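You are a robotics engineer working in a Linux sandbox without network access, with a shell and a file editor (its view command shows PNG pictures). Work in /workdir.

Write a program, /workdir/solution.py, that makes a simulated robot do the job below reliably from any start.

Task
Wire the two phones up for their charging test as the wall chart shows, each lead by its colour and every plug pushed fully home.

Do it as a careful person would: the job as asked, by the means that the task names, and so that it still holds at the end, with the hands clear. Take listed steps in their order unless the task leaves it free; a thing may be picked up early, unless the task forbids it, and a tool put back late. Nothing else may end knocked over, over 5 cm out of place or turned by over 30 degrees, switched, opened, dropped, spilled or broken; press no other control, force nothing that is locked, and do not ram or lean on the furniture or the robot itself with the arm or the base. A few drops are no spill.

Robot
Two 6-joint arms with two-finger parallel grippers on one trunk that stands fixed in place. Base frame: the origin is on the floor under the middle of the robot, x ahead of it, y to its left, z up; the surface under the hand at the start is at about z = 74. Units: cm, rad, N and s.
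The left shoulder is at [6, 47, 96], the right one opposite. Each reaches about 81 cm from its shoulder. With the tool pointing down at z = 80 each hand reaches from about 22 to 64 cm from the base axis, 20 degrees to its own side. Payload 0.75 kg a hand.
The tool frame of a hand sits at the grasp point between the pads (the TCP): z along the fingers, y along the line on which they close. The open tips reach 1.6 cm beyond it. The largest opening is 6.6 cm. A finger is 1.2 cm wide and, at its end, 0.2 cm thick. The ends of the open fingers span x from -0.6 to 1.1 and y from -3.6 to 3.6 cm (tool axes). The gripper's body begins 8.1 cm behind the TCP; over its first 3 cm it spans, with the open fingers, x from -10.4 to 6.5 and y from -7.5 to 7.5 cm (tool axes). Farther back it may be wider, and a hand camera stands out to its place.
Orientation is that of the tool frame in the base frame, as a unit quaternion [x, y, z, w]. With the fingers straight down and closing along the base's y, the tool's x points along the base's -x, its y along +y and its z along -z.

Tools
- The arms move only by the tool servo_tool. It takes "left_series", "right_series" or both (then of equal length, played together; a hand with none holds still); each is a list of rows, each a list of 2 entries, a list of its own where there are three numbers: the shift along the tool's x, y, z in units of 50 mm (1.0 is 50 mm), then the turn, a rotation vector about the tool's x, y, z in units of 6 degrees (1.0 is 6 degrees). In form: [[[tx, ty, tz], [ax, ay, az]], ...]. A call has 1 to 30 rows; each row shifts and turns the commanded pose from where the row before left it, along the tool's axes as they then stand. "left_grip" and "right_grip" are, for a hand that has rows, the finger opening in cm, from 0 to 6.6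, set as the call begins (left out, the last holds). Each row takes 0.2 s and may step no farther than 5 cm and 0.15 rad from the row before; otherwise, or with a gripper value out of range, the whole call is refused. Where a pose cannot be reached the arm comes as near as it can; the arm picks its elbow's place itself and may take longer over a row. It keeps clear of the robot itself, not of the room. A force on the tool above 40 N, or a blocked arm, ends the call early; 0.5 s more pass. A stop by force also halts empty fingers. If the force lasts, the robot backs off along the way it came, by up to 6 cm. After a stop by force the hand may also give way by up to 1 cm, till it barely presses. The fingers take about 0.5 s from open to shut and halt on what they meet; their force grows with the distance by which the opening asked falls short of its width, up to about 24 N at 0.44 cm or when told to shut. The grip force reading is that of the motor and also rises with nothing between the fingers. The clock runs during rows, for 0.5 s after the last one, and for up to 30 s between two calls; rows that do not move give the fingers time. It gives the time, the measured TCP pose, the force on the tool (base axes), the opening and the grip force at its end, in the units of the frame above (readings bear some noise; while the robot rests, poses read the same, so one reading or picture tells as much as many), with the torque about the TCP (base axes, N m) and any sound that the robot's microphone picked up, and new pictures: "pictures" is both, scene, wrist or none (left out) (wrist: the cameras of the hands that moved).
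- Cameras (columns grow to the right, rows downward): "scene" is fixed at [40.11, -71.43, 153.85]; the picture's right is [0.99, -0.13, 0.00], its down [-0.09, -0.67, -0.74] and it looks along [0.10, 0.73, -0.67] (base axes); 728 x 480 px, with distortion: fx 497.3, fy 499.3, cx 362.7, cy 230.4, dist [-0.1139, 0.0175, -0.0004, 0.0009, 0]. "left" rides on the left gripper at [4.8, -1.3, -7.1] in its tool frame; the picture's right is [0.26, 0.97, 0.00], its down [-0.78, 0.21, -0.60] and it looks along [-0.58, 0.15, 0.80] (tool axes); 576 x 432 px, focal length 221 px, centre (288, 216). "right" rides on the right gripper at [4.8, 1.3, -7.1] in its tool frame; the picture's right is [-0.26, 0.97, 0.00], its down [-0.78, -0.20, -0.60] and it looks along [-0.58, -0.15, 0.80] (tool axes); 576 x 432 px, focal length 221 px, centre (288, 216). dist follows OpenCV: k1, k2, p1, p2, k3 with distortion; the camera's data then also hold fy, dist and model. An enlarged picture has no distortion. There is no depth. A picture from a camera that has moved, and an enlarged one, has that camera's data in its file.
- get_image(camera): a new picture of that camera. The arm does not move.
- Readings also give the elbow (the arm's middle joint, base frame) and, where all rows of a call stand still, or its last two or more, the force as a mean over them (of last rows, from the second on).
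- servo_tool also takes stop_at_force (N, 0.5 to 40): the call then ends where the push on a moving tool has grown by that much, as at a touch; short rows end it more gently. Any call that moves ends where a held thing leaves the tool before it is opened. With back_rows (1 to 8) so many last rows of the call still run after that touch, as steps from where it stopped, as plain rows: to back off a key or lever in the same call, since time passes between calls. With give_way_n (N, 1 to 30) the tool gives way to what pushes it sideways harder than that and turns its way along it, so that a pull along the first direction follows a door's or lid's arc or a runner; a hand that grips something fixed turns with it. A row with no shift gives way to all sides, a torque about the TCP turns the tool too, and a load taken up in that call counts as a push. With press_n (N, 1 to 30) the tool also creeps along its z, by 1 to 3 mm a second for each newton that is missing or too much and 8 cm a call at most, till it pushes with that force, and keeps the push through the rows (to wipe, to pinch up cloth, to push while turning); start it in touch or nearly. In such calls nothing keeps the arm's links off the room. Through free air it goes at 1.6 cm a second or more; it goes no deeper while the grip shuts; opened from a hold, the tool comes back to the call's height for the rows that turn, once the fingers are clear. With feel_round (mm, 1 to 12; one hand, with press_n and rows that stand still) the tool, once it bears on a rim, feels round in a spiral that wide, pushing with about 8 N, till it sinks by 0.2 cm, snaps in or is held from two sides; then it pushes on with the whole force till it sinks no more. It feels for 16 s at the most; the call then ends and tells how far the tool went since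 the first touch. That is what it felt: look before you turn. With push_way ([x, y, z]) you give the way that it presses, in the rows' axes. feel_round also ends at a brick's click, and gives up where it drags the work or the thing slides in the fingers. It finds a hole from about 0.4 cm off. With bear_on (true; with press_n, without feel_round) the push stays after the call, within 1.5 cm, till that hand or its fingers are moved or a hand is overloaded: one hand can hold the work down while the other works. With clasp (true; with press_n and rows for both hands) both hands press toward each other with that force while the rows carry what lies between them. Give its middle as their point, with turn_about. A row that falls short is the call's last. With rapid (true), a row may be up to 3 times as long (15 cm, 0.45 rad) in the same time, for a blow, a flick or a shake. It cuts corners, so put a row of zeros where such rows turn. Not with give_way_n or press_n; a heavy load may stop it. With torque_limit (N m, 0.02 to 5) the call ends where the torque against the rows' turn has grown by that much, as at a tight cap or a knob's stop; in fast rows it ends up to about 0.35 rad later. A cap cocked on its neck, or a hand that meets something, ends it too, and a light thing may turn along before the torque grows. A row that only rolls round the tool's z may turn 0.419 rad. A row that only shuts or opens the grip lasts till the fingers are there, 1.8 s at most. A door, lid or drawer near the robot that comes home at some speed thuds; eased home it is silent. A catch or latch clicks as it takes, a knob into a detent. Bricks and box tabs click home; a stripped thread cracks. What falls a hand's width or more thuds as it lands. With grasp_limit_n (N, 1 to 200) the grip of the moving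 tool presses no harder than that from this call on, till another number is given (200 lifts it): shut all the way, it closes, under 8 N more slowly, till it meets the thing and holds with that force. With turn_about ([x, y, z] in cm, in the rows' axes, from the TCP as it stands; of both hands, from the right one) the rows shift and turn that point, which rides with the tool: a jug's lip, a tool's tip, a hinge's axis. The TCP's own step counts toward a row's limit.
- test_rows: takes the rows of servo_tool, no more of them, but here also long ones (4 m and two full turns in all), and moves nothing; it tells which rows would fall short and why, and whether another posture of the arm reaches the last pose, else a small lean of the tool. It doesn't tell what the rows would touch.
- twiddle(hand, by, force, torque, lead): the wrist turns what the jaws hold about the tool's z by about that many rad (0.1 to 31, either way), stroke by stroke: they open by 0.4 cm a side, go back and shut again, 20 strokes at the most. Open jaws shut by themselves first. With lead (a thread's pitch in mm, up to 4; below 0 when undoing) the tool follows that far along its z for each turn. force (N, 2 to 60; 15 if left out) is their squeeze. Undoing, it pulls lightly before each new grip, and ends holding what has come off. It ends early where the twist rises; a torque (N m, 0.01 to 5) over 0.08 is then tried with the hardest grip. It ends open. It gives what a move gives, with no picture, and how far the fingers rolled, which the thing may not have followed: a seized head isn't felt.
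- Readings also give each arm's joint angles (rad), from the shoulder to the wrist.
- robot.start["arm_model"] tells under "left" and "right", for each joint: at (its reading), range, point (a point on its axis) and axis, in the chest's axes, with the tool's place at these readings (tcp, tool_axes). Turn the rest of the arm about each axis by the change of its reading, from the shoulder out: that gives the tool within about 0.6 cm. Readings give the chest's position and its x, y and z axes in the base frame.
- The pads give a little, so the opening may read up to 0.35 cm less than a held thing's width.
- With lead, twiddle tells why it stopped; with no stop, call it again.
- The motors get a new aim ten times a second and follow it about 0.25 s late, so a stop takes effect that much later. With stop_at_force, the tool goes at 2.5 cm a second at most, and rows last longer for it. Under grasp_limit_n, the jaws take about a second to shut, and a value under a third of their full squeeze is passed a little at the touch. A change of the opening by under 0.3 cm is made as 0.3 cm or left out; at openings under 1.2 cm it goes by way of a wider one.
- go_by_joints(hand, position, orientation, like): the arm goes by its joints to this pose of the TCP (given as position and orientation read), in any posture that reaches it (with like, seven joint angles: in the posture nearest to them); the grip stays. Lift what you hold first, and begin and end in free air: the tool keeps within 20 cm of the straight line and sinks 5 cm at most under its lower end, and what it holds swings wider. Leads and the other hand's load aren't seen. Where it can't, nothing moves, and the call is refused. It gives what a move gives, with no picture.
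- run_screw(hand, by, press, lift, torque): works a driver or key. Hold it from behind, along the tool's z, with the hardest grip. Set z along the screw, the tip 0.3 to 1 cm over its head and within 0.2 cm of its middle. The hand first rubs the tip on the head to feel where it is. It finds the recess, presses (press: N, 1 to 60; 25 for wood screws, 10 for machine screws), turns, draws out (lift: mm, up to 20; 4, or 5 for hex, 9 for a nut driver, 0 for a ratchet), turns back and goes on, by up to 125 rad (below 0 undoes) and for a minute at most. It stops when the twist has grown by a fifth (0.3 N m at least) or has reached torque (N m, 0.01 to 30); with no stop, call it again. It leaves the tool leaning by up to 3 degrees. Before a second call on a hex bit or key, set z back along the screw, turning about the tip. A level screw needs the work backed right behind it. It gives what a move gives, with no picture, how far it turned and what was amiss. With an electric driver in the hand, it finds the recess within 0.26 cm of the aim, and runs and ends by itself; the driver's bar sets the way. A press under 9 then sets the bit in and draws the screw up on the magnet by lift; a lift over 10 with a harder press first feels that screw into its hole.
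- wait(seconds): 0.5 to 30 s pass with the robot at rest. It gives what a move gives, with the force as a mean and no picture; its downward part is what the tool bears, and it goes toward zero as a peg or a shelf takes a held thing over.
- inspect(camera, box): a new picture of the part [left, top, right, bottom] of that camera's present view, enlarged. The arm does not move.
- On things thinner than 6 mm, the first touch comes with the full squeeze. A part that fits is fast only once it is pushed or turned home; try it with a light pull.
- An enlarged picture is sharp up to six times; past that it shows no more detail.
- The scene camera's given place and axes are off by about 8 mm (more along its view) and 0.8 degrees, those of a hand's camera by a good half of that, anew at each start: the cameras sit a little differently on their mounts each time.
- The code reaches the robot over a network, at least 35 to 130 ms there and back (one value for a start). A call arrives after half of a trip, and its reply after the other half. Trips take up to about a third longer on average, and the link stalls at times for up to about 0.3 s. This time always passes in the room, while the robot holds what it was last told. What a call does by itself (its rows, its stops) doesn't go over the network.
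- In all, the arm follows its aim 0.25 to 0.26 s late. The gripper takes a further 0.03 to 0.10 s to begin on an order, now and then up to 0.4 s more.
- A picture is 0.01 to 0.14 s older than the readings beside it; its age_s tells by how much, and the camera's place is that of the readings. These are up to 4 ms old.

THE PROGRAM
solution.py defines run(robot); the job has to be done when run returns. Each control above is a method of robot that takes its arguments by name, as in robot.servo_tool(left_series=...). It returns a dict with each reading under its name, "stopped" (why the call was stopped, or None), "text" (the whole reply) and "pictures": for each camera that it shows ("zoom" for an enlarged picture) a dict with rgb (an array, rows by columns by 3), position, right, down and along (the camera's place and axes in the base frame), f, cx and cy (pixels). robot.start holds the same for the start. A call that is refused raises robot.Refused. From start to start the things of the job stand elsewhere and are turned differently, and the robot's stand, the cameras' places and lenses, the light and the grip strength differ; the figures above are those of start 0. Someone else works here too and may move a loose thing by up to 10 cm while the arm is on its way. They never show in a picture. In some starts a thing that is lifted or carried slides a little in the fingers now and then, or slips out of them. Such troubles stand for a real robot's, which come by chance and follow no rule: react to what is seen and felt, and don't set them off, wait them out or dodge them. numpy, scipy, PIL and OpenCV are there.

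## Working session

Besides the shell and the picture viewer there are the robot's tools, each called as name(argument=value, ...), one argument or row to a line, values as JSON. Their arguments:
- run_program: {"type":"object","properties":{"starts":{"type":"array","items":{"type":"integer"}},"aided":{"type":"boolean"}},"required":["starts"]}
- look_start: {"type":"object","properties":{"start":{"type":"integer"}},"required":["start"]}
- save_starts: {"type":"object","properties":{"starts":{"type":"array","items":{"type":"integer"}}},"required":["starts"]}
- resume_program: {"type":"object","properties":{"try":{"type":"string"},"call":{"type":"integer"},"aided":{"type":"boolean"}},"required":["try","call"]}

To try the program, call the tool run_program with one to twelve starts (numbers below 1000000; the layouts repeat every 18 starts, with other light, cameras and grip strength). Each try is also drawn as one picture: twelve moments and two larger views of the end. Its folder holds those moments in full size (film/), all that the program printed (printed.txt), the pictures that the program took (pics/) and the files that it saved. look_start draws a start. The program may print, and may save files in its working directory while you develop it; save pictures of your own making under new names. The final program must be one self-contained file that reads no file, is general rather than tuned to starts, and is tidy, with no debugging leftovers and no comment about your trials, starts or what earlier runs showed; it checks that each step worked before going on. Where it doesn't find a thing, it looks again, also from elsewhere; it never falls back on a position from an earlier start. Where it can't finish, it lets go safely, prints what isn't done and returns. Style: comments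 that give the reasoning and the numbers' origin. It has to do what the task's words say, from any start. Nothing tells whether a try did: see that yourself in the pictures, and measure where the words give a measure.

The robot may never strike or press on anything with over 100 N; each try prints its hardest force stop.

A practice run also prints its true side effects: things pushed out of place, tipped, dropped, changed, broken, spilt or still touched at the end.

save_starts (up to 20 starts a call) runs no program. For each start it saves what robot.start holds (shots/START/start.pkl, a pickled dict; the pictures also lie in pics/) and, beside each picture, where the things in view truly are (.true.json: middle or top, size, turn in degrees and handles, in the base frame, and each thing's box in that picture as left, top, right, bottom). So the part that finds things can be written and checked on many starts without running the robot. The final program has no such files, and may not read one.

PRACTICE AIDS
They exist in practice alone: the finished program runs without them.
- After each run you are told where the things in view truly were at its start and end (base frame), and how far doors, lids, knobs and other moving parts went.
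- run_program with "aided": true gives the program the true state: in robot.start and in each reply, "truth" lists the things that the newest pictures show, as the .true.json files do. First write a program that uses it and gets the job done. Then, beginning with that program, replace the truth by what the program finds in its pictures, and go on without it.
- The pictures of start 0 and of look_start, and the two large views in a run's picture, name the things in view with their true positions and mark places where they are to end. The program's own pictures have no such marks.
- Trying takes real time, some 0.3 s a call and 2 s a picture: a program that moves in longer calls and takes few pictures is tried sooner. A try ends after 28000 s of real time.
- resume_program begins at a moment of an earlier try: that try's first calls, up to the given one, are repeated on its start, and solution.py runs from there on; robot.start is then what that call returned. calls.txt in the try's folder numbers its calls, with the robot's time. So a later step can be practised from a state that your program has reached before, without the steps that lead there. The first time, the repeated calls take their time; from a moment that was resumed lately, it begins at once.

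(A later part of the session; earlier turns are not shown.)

```bash
cd /workdir; cat runs/012_start0/notes.txt; wc -l src/*.py tools/*
```

```text
3 R spot meter [51.6   6.04 73.93] [-1.2 -1.6  1.7] 0.97 199
3 R spot holder [ 54.83 -17.4   74.69] [-1.1 -0.9  2.9] 0.89 167
6 L spot meter [52.41  5.12 74.6 ] [ 0.9 -2.5 -1.1] 0.96 197
6 L spot supply [52.43 25.49 75.18] [ 1.4 -2.8 -2.8] 0.91 138
9 L loose black banana [42.41 24.81 73.79] [ -3.5   0.9 -15.5] 0.93 96
10 L loose black banana [44.54 32.67 74.04] [  5.7   0.6 -14.5] 0.98 101
10 L PLAN black banana plug into supply MINUS 0.41 46
12 L plug [43.16 30.24 75.93] [  5.9   1.6 -25.6] 0.29 13
16 L loose black banana [44.69 32.57 74.5 ] [  1.2  -1.7 -14.7] 0.98 96
17 L loose black banana [42.66 24.59 74.3 ] [  1.5  -0.9 -14.3] 1.0 102
17 L PLAN black banana plug into meter MINUS 0.63 52
19 L plug [41.99 22.2  76.2 ] [  2.4  -0.2 -25.7] 0.2 14
23 L loose red banana [44.73  6.08 73.13] [ 0.6 -1.1 11.2] 1.0 101
24 L loose red banana [43.11 14.   73.62] [ 2.8 -1.2 11.5] 1.0 103
24 L PLAN red banana plug into supply PLUS 1.0 58
26 L plug [43.07 12.09 74.46] [ 5.6 -0.8  9.8] 1.0 74
28 L plug [42.55 11.84 74.92] [ 0.6 -2.1  9.4] 1.0 89
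28 L take [0.37 0.11 2.03] [5.3 1.  0. ] [-2.3  3.8  1.1]
30 L plug [42.42 11.71 74.84] [ 0.3 -2.4  9. ] 0.95 79
30 L take [0.2  0.03 0.09] [0.2 0.  0.6] [-5.9  4.3  7.3]
33 L held [-0.25 -0.   -0.07] [-0.1  0.4 -0.4] 1.0 56 1.0
35 L socket lost 1.0 14
41 L loose red banana [44.91 24.96 75.85] [ 2.  -1.1 18.3] 1.0 98
42 L loose red banana [45.05  4.9  73.72] [  0.8   0.3 -22.9] 1.0 101
42 L PLAN red banana plug into meter PLUS 0.97 60
44 L plug [44.2   3.44 74.33] [  2.5  -0.9 -25.4] 0.97 75
46 L plug [43.79  3.2  74.63] [  1.2  -1.8 -25.8] 1.0 91
46 L take [0.24 0.59 2.  ] [1.6 0.4 0.1] [-1.4  2.1  1.8]
48 L plug [43.69  3.12 74.63] [  0.7  -1.5 -26. ] 0.95 79
48 L take [ 0.1  -0.    0.11] [ 0.5 -0.3  0.4] [-5.8  4.9  6.5]
51 L held [-0.09  0.01 -0.11] [-0.   0.2 -0.1] 0.95 52 1.0
54 L held [-0.1   0.   -0.12] [-0.1  0.4 -0.3] 0.97 38 1.0
54 L tip [-5.63  0.63  1.66] [ 0.8 -0.9  0.3] 1.0 17 0 [ 2.6 -3.2 -2.9]
58 L held [-0.1   0.01 -0.12] [-0.2  0.4 -0.2] 0.97 38 1.0
58 L tip [-2.44  0.45  0.28] [ 0.3 -1.1  0.1] 1.0 28 8 [-2.7  3.   1.6]
61 L held [-0.1   0.01 -0.12] [-0.2  0.5 -0.1] 0.95 37 1.0
61 L tip [-0.72 -0.1   0.07] [-0.  -0.2  0.3] 1.0 39 15 [-3.6  4.7  1.7]
64 L held [-0.11  0.01 -0.12] [-0.2  0.5 -0.1] 0.95 37 1.0
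64 L tip [-0.79 -0.07  0.03] [-0.2  0.3 -0.3] 1.0 40 16 [-4.1  4.7  0.7]
67 L held [-0.1   0.01 -0.13] [-0.   0.6  0. ] 0.92 36 1.0
67 L tip [ 0.24 -0.02  0.  ] [0.5 0.3 0.4] 1.0 34 9 [-7.7  6.3  3.3]
67 L FEEL
   [68] ['the left tool went since the first touch: [0.71, 0.01, 0.06]', 'stopped in row 10 (left hand): it sank and bears again, or is held from two sides; the commanded pose is now t']
70 L held [-0.08  0.04 -0.14] [-0.1  0.3  0.7] 0.92 36 1.0
70 L tip [ 0.98  0.   -0.03] [0.3 2.1 0.4] 1.0 45 7 [-0.2 -0.1  0.6]
71 L push 6 [ 0.01  0.   -0.01] [-5.94 -0.11  1.99] 
72 L push 10 [-0.    0.02  0.01] [-12.4    1.84  -1.26] 
73 L push 13 [-0.    0.02 -0.  ] [-15.36   3.04  -2.  ] 
74 L push 16 [1.34 1.35 0.02] [-13.99   4.71  -4.98] 
75 L push 19 [1.97 1.71 0.37] [-13.45   4.14  -4.19] 
76 L push 22 [1.14 0.77 0.26] [-20.81   4.21  -5.66] 
78 L socket lost 0.16 15
   [83] ['right hand out of reach, approached as far as the arm can: row 10 (row 10: the arm is stretched; short by 1.8 ']
85 R loose blue wide USB [40.72 -3.51 73.86] [ 3.9 -1.4  0.5] 1.0 104
85 R loose blue small USB [40.41 -3.81 77.98] [-1.1 -0.6  0.6] 0.52 54
85 R PLAN blue wide USB plug into meter OUT B 0.76 52
87 R plug [40.23 -2.6  74.74] [-0.2 -2.7  2.3] 1.0 69
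89 R plug [40.06 -2.45 74.76] [-1.  -2.4  2.5] 0.98 86
89 R take [ 0.37 -0.43  2.35] [ 0.5 -0.4 -0.7] [-1.4 -5.7  1.5]
91 R plug [40.04 -2.38 74.75] [-0.8 -2.4  2.7] 0.99 81
91 R take [0.11 0.02 0.01] [-0.4 -0.1 -0.2] [-2.7 -7.   5.6]
94 R held [-0.04  0.01 -0.09] [ 0.  -0.1  0.6] 0.97 57 1.6
96 R socket lost 0.33 5
102 R loose blue wide USB [42.98 -3.02 73.5 ] [-1.9 -1.3 -5.3] 1.0 101
102 R loose blue small USB [42.67 -4.5  76.52] [-0.7  0.5 -0.6] 0.37 37
103 R loose blue wide USB [ 40.55 -10.68  70.73] [ 0.1 -1.4  3.7] 0.29 30
103 R loose blue small USB [ 40.46 -11.95  73.62] [-0.6 -0.8 -2.7] 1.0 101
103 R PLAN blue small USB plug into holder blue phone 1.0 58
105 R plug [ 40.43 -10.79  74.55] [-0.8 -3.1 -1.5] 1.0 98
107 R plug [ 40.18 -10.59  74.6 ] [-1.3 -2.5 -1.3] 0.99 89
107 R take [ 0.37 -0.4   2.4 ] [ 0.7 -0.6 -0.6] [-2.5 -3.2  1.8]
109 R plug [ 40.21 -10.48  74.58] [-1.2 -2.4 -1. ] 0.94 79
109 R take [-0.03 -0.1   0.07] [-0.3 -0.3 -0.5] [-6.8 -8.9 10.8]
112 R held [ 0.09 -0.   -0.15] [0.4 0.2 0.5] 0.92 48 1.2
115 R held [ 0.07  0.   -0.14] [0.2 0.4 0.5] 0.91 29 1.2
115 R tip [-5.44  0.06  2.19] [ 0.4 -0.1 -0.6] 1.0 31 8 [ 3.5  4.2 -2.3]
119 R held [ 0.08 -0.   -0.15] [0.1 0.6 0.4] 0.97 31 1.2
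119 R tip [-3.46  0.75  0.3 ] [1.5 0.3 0.2] 0.87 41 24 [-3.7 -2.   1.2]
122 R held [ 0.06 -0.01 -0.15] [-0.   0.8  0.3] 0.91 30 1.2
122 R tip [-0.73  0.08  0.05] [-0.4 -0.1  0.1] 0.88 28 14 [-4.5 -2.6  1.3]
124 R socket lost 0.65 11
     73 src/10_geom.py
    240 src/20_view.py
    162 src/30_shapes.py
    111 src/35_finding.py
    209 src/40_arm.py
    381 src/50_job.py
      0 tools/__pycache__
     58 tools/base.py
      2 tools/build.sh
     64 tools/dev.py
      6 tools/dv.py
     72 tools/ef.py
     44 tools/holderm.py
     38 tools/kfit.py
     24 tools/kin.py
     27 tools/lg.py
     16 tools/mont.py
      6 tools/off.py
     28 tools/plugm.py
     13 tools/t_col.py
     24 tools/t_find.py
   1598 totalwc: tools/__pycache__: Is a directory
```

```bash
cd /workdir; cat src/50_job.py
```

```text
# ---------------------------------------------------------------------------
# The job.
# ---------------------------------------------------------------------------


class End:
    """One end of a lead, and the socket that the wall chart gives it."""

    def __init__(self, colour, shape, device, socket):
        self.colour, self.shape, self.device, self.socket = colour, shape, device, socket
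        self.place = shift(0, *SOCKETS[device][socket])
        self.home = False
        self.tries = 0

    def __str__(self):
        return f"{self.colour} {self.shape.name} plug into {self.device} {self.socket}"

    def outline(self, view, where):
        """The plug's edges that can be seen past the fingers."""
        outline = self.shape.outline(view, where, PLUG_WEIGHTS[self.colour])
        points = carry(where, outline.points)
        # A black plug has no edge to show where a black finger is behind it.
        return outline[~(view.over_fingers(points) if self.colour == "black" else view.behind_fingers(points, 0.03))]

    def outline_at_socket(self, view, where):
        """Without the shoulder, which is lost against a socket of the plug's own colour."""
        outline = self.outline(view, where)
        return outline if self.shape is WIDE else outline[outline.points[:, 0] < -0.5]

    def grip(self, pitch):
        """The tool's pose in the plug's frame: finger ends level with its underside, well behind the shoulder."""
        axes = hand_axes(pitch)
        corner = np.array([0.85 - self.shape.length, 0, -self.shape.height / 2])
        return pose(corner - carry(axes, FINGER_NEAR), axes[:3, :3])


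def wall_chart():
    return [End("black", BANANA, "supply", "MINUS"), End("black", BANANA, "meter", "MINUS"),
            End("red", BANANA, "supply", "PLUS"), End("red", BANANA, "meter", "PLUS"),
            End("blue", WIDE, "meter", "OUT B"), End("blue", SMALL, "holder", "blue phone"),
            End("white", WIDE, "meter", "OUT A"), End("white", SMALL, "holder", "white phone")]


DOWN = np.array([0.0, 0.0, -1.0])
CARRY_HEIGHT = 6.5  # of a plug's axis: over the plugs that are in, yet no long fall if it slips
# The fingers' backs stand upright at a pitch of 70 degrees. They must keep off
# the meter's front, and off the knobs that stand 1.3 cm out above the supply's sockets.
STEEPEST = {"supply": 58, "meter": 68, "holder": 78}
FLATTEST = 44  # lower, the gripper's body would sweep the leads on the table
# Points on the fingers, the rail that they slide on and the bracket above it, in tool axes.
HAND_POINTS = np.vstack([spots((-0.2, 0.8), (-1.9, 1.9), 1.6), spots((-1.5, 1.5), (-3.0, 3.0), -2.0),
                         spots((-2.7, 3.0), (-4.0, 4.0), -5.2), spots((-3.5, 3.5), np.linspace(-7.5, 7.5, 5), -8.1),
                         spots((-10.4, -7.0, 6.5), (-2.5, 2.5), -8.6)])


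class Hand(Arm):
    """An arm at work on the bench.

    Its readings are off by degrees and centimetres, in a way of its own. So
    it keeps its own idea of where the devices are, and renews that from close
    by, where it sees the plug and the socket in one picture.
    """

    def __init__(self, robot, side):
        super().__init__(robot, side)
        self.sign = 1 if side == "left" else -1
        self.parking = shift(28, 42 * self.sign, 104) @ hand_axes(90)
        self.parked = False
        self.devices = {}
        self.held = None  # the plug's pose in the tool's frame

    def go(self, *targets, **options):
        if not self.move(*targets, **options):
            raise Setback("the arm was held up on its way")

    def rise(self):
        """Back away from the devices and up, from wherever the hand is."""
        x, y, z = self.tool[:3, 3]
        if z < 93:
            back = shift(x=-min(3.0, max(0.0, x - 40))) @ self.tool
            self.move(shift(z=1.5) @ back, shift(x=-1, z=min(9.0, 94 - z)) @ back)

    def park(self):
        if not self.parked:
            self.rise()
            self.move(shift(30, self.tool[1, 3], 102) @ hand_axes(90), self.parking, step=4, grip=FULL_OPEN)
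            self.parked = True

    def look_from(self, x, y, z, pitch):
        """Bring the camera to this place and take a whole picture."""
        self.rise()
        axes = hand_axes(pitch)
        self.move(pose((x, y, z) - carry(axes, self.mount[:3, 3]), axes[:3, :3]), step=4, rest=2,
                  grip=FULL_OPEN if self.held is None else None)
        return self.look()

    def socket(self, end):
        return self.devices[end.device] @ end.place

    def device_outline(self, name, plugs=()):
        """A device's edges that neither the fingers nor these (shape, pose) plugs hide."""
        def outline_of(view, where):
            outline = DEVICE_OUTLINES[name]
            points = carry(where, outline.points)
            hidden = view.behind_fingers(points, 0.12)
            for shape, place in plugs:
                for solid in (*shape.solids.values(), shape.cord()):
                    hidden |= view.behind(points, solid, place, 0.08)
            return outline[~hidden]
        return outline_of

    def spot_device(self, view, name):
        """Seek a device all over a whole picture. True if it is found."""
        outline_of = self.device_outline(name)
        guess = slide_outline(view, outline_of, rough_device(view, name), 2.1, 0.3, (-3, -1.5, 0, 1.5, 3),
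                              range(-24, 25, 6) if name == "supply" else range(-12, 13, 4))
        fit = fit_outline([view], outline_of, guess, spread(1.5, (4, 4, 5)), 0.5)
        keep(fit); note(self, "spot", name, six(fit.pose), fit.share(), fit.count())  #dev
        found = fit.share() > 0.62 and fit.count() > 70
        if found:
            self.devices[name] = fit.pose
        return found

    def survey(self, names, y):
        """Find these devices, looking at their fronts from y first and then from elsewhere."""
        missing = list(names)
        for aside in (0, 14, -14, 26, -26):
            if missing and -20 <= (y + aside) * self.sign <= 45:
                view = self.look_from(29, y + aside, 101, 58 if (y + aside) * self.sign < 15 else 68)
                missing = [name for name in missing if not self.spot_device(view, name)]
        return not missing

    def clearance(self, tool):
        """The least distance (cm) from the hand at this pose to a device."""
        points = carry(tool, HAND_POINTS)
        gaps = [(carry(inverse(where), points) @ DEVICE_SOLIDS[name][:, :3].T + DEVICE_SOLIDS[name][:, 3]).max(1).min()
                for name, where in self.devices.items()]
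        return min(gaps, default=10.0)

    def see_plug(self, end, guess, reach, margin, turns=(0,)):
        """Look closely for a plug that lies near `guess`; its pose, or None."""
        view = self.look_at(carry(guess, end.shape.box), margin)
        start = slide_outline(view, end.outline, guess, reach, reach / 12, (-reach, 0, reach), turns)
        fit = fit_outline([view], end.outline, start, spread(1.0, (4, 4, 8)), 0.3)
        keep(fit); note(self, "plug", six(fit.pose), fit.share(), fit.count())  #dev
        return fit.pose if fit.share() > 0.55 and fit.count() > 25 else None

    def loose_plugs(self, end, view, obstacles):
        """The plugs for this end that lie on the table in a whole picture, each checked in an enlarged one."""
        found = []
        for middle in rough_plugs(view, end.colour, obstacles)[:4]:
            close = self.look_at(carry(middle, [(-3, -3, 0), (3, 3, 0), (-3, 3, 0), (3, -3, 0)]))
            fits = {}
            for shape in ((BANANA,) if end.shape is BANANA else (WIDE, SMALL)):
                rival = End(end.colour, shape, end.device, end.socket)
                guess = middle @ shift(x=shape.length / 2)
                start = slide_outline(close, rival.outline, guess, 0.8, 0.08, (-2, 0, 2), range(-12, 13, 6))
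                fits[shape] = fit_outline([close], rival.outline, start, spread(1.0, (3, 3, 8)), 0.3)
                note(self, "loose", end.colour, shape.name, six(fits[shape].pose), fits[shape].share(), fits[shape].count())  #dev
            best = max(fits, key=lambda shape: fits[shape].share())
            keep(fits[best])  #dev
            if best is end.shape and fits[best].share() > 0.7 and fits[best].count() > 45:
                found.append(fits[best].pose)
            if len(found) == (2 if end.shape is BANANA else 1):
                break
        return found

    def carrying(self, end, tool, held):
        """The tool's way from a plug on the table to the stand-off before its socket."""
        plug = tool @ held
        lifted = shift(z=CARRY_HEIGHT - end.shape.height / 2) @ tool
        before = self.socket(end) @ shift(-end.shape.tip - 7.0, 0, CARRY_HEIGHT - end.place[2, 3]) @ inverse(held)
        # Halfway the hand is drawn back from the devices, and tipped down to keep the wrist bent.
        between = displaced(lifted, difference(lifted, before) / 2)
        between[0, 3] = min(lifted[0, 3], before[0, 3])
        between = shift(z=0.7) @ between @ turn("y", max(0.0, 70 - pitch_of(between)))
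        return [lifted, between, before] if np.linalg.norm(plug[:2, 3] - before[:2, 3]) > 8 else [lifted, before]

    def best_pitch(self, end, plug):
        """The pitch at which to take this plug and put it in, and how good that is (0 or less: impossible)."""
        rest = self.chain.solve(shift(35, 15 * self.sign, 95) @ hand_axes(90), self.angles)
        best = (0.0, None)
        for pitch in range(STEEPEST[end.device], FLATTEST - 1, -4):
            grip = end.grip(pitch)
            taking, seated = plug @ grip, self.socket(end) @ grip
            way = [shift(z=8) @ taking, taking, *self.carrying(end, taking, inverse(grip)), seated]
            ease = self.chain.ease(route(self.chain.forward(rest)[0], way, 6.0), rest)
            merit = min(ease, self.clearance(taking) / 1.5) * (1 - abs(pitch - 58) / 80)
            if merit > best[0]:
                best = (merit, pitch)
        return best

    def take(self, end, plug, pitch):
        """Grip the plug that was seen at `plug`, and lift it a little."""
        grip = end.grip(pitch)
        self.go(shift(z=9) @ plug @ grip, step=3.5, rest=2, grip=end.shape.width + 2.0)
        plug = self.see_plug(end, plug, 2.4, 2.5, (-8, 0, 8))
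        if plug is None:
            raise Setback("the plug is not where it was")
        aim = shift(z=2.2) @ plug @ grip
        for height in (2.2, -0.25):
            self.arrive(aim, DOWN, 3.0)
            plug = self.see_plug(end, plug, 0.8, 1.0)
            if plug is None:
                raise Setback("the plug is not where it was")
            miss = twist(inverse(grip) @ inverse(plug) @ self.tool)
            note(self, "take", six(inverse(plug) @ self.tool @ inverse(grip)), self.force)  #dev
            aim = displaced(self.aim, difference(self.tool, shift(z=-0.25) @ plug @ grip))
        self.play([], grip=0, rest=5)
        self.held = inverse(self.tool) @ plug
        self.held[1, 3] = 0
        self.go(shift(z=3.5) @ self.tool, step=1.0, rest=2)
        self.see_held(end, end.outline, 0.6)

    def see_held(self, end, outline_of, reach, view=None):
        """Measure anew how the plug sits in the fingers."""
        if abs(self.opening - (end.shape.width - 0.12)) > 0.2:
            note(self, "opening", self.opening)  #dev
            raise Setback("the plug is not in the fingers")
        view = view or self.look_at(carry(self.tool @ self.held, end.shape.box), 0.6)
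        guess = view.tool @ self.held
        fit = fit_outline([view], outline_of, guess, spread((reach, 0.1, reach), (2, 10 * reach, 2)), 0.15)
        if fit.share() < 0.75:
            for degrees in (0, -12, 12, -24, 24):
                pivoted = guess @ shift(x=-1.6) @ turn("y", degrees) @ shift(x=1.6)
                start = slide_outline(view, outline_of, pivoted, 0.5, 0.05, (-0.5, 0, 0.5))
                other = fit_outline([view], outline_of, start, spread((0.4, 0.1, 0.4), (2, 6, 2)), 0.2)
                if other.count() > 1.15 * fit.count():
                    fit = other
        keep(fit); note(self, "held", six(end.grip(self.pitch) @ inverse(view.tool) @ fit.pose), fit.share(), fit.count(), self.opening)  #dev
        if fit.share() < 0.5 or fit.count() < 15:
            raise Setback("the plug cannot be made out in the fingers")
        self.held = inverse(view.tool) @ fit.pose

    def see_socket(self, end, reach, seated):
        """Measure the device anew, and the plug. Gives the pose of the plug's tip in the socket's frame."""
        socket = self.socket(end)
        view = self.look_at(carry(socket, [(0, -8, -3.5), (0, 8, -3.5), (0, 0, 3.5)]))
        plugs = [(other.shape, self.socket(other)) for other in seated if other.device == end.device]
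        outline_of = self.device_outline(end.device, plugs + [(end.shape, view.tool @ self.held)])
        guess = self.devices[end.device]
        start = slide_outline(view, outline_of, guess, reach, reach / 10, np.linspace(-reach, reach, 5))
        fit = fit_outline([view], outline_of, start, spread(reach, 0.5 + 1.2 * reach), max(0.15, reach / 4))
        keep(fit)  #dev
        if fit.share() < 0.6 or fit.count() < 15:
            note(self, "socket lost", fit.share(), fit.count())  #dev
            del self.devices[end.device]
            raise Setback("the device is not where it was")
        self.devices[end.device] = fit.pose
        self.see_held(end, end.outline_at_socket, 0.15)
        tip = inverse(self.socket(end)) @ view.tool @ self.held @ shift(x=end.shape.tip)
        note(self, "tip", six(tip), fit.share(), fit.count(), fit.count(end.socket), self.force)  #dev
        return tip

    def tool_at(self, end, depth):
        """The tool's pose with the plug in line with its socket and its tip `depth` cm inside."""
        return self.socket(end) @ shift(x=depth - end.shape.tip) @ inverse(self.held)

    def approach(self, end, depth):
        aim = displaced(self.aim, difference(self.tool, self.tool_at(end, depth)))
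        if not self.arrive(aim, self.socket(end)[:3, 0], 2.0):
            raise Setback("the arm was held up before the socket")

    def insert(self, end, seated):
        """Bring the held plug to its socket and push it home."""
        self.go(*self.carrying(end, shift(z=-3.5) @ self.tool, self.held), step=2.0, rest=2)
        self.see_socket(end, 2.5, seated)
        self.go(self.tool_at(end, -4.5), step=1.5)
        self.arrive(self.tool_at(end, -2.5), self.socket(end)[:3, 0], 2.0)
        self.see_socket(end, 1.0, seated)
        for _ in range(3):
            self.approach(end, -0.7)
            tip = self.see_socket(end, 0.4, seated)
            if np.hypot(*tip[1:3, 3]) < 0.12:
                break
        axis = self.socket(end)[:3, 0]
        self.approach(end, 0.5)
        tip = self.see_socket(end, 0.4, seated)
        if tip[0, 3] < 0.25:
            note(self, "FEEL")  #dev
            self.sounds = ""
            self.play([], rest=10, press_n=8, feel_round=3, push_way=(self.aim[:3, :3].T @ axis).tolist())
            self.aim = self.tool
            tip = self.see_socket(end, 0.6, seated)
            if tip[0, 3] < 0.25:
                raise Setback("the plug does not find the hole")
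        for force in (6, 10, 13, 16, 19, 22):
            if "snap" in self.sounds:
                break
            before = self.tool
            self.move(self.pushing((self.tool @ self.held)[:3, 3], force * axis), step=1.0, rest=2)
            note(self, "push", force, self.socket(end)[:3, :3].T @ (self.tool[:3, 3] - before[:3, 3]), self.socket(end)[:3, :3].T @ self.force, self.sounds)  #dev
        self.move(self.tool, step=1.0, rest=1)
        if "snap" not in self.sounds:
            self.see_socket(end, 1.0, seated)  #dev
            raise Setback("the plug does not snap home")

    def let_go(self, end):
        """Open the fingers and draw them back along the cord, clear of the knobs, then up."""
        back = -(self.tool @ self.held)[:3, 0]
        self.play([], grip=end.shape.width + 1.2, rest=3)
        self.held = None
        self.move(pose(1.5 * back) @ shift(z=0.8) @ self.tool, pose(4 * back) @ shift(z=5) @ self.tool, step=1.5, rest=2)


def pitch_of(tool):
    return float(np.degrees(np.arcsin(-tool[2, 2])))


class Job:
    def __init__(self, robot):
        self.hands = [Hand(robot, side) for side in ("left", "right")]
        self.ends = wall_chart()
        for hand in self.hands:
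            hand.calibrate(robot.start["pictures"][hand.side])

    def use(self, hand):
        """Only one arm is over the bench at a time."""
        for other in self.hands:
            if other is not hand:
                other.park()
        hand.parked = False
        return hand

    def seated(self):
        return [end for end in self.ends if end.home]

    def obstacles(self, hand):
        solids = [(box_solid((-0.8, -half - 0.8, 0), (depth + 0.8, half + 0.8, height + 0.5)), hand.devices[name])
                  for name, (depth, half, height) in DEVICE_SIZES.items() if name in hand.devices]
        plug = box_solid((-4.5, -1.6, -1.5), (0, 1.6, 1.5))
        return solids + [(plug, hand.socket(end)) for end in self.seated() if end.device in hand.devices]

    def find(self, hand, end):
        y = hand.socket(end)[1, 3]
        for x, aside in ((40, 0), (47, 12), (47, -12), (33, 0), (40, 26), (40, -26)):
            if -20 <= (y + aside) * hand.sign <= 48:
                view = hand.look_from(x, y + aside, 108, 100)
                plugs = hand.loose_plugs(end, view, self.obstacles(hand))
                if plugs:
                    # The supply stands left of the meter: it takes the left plug, so the lead isn't twisted.
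                    return max(plugs, key=lambda plug: plug[1, 3] * (1 if end.device == "supply" else -1))
        raise Setback("the plug is not to be seen")

    def connect(self, end):
        known = next(hand for hand in self.hands if end.device in hand.devices)
        hand = self.use(self.hands[0 if known.socket(end)[1, 3] > 0 else 1])
        if end.device not in hand.devices and not hand.survey([end.device], 8 * hand.sign):
            raise Setback("the device is not to be seen")
        plug = self.find(hand, end)
        merit, pitch = hand.best_pitch(end, plug)
        note(hand, "PLAN", end, merit, pitch); hand.pitch = pitch  #dev
        if pitch is None:
            raise Setback("the plug cannot be reached")
        try:
            hand.take(end, plug, pitch)
            hand.sounds = ""
            hand.insert(end, self.seated())
            end.home = True
        finally:
            if hand.held is not None:
                hand.let_go(end)

    def do(self):
        left, right = self.hands
        self.use(right).survey(["meter", "holder"], -10)
        self.use(left).survey(["meter", "supply"], 10)
        for end in self.ends:
            try:
                self.connect(end)
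            except Setback as setback:
                print(f"Not done: {end}: {setback}.")
        for hand in self.hands:
            hand.park()


def run(robot):
    robot = Log(robot)  #dev
    Job(robot).do()
    finish(robot)  #dev
```

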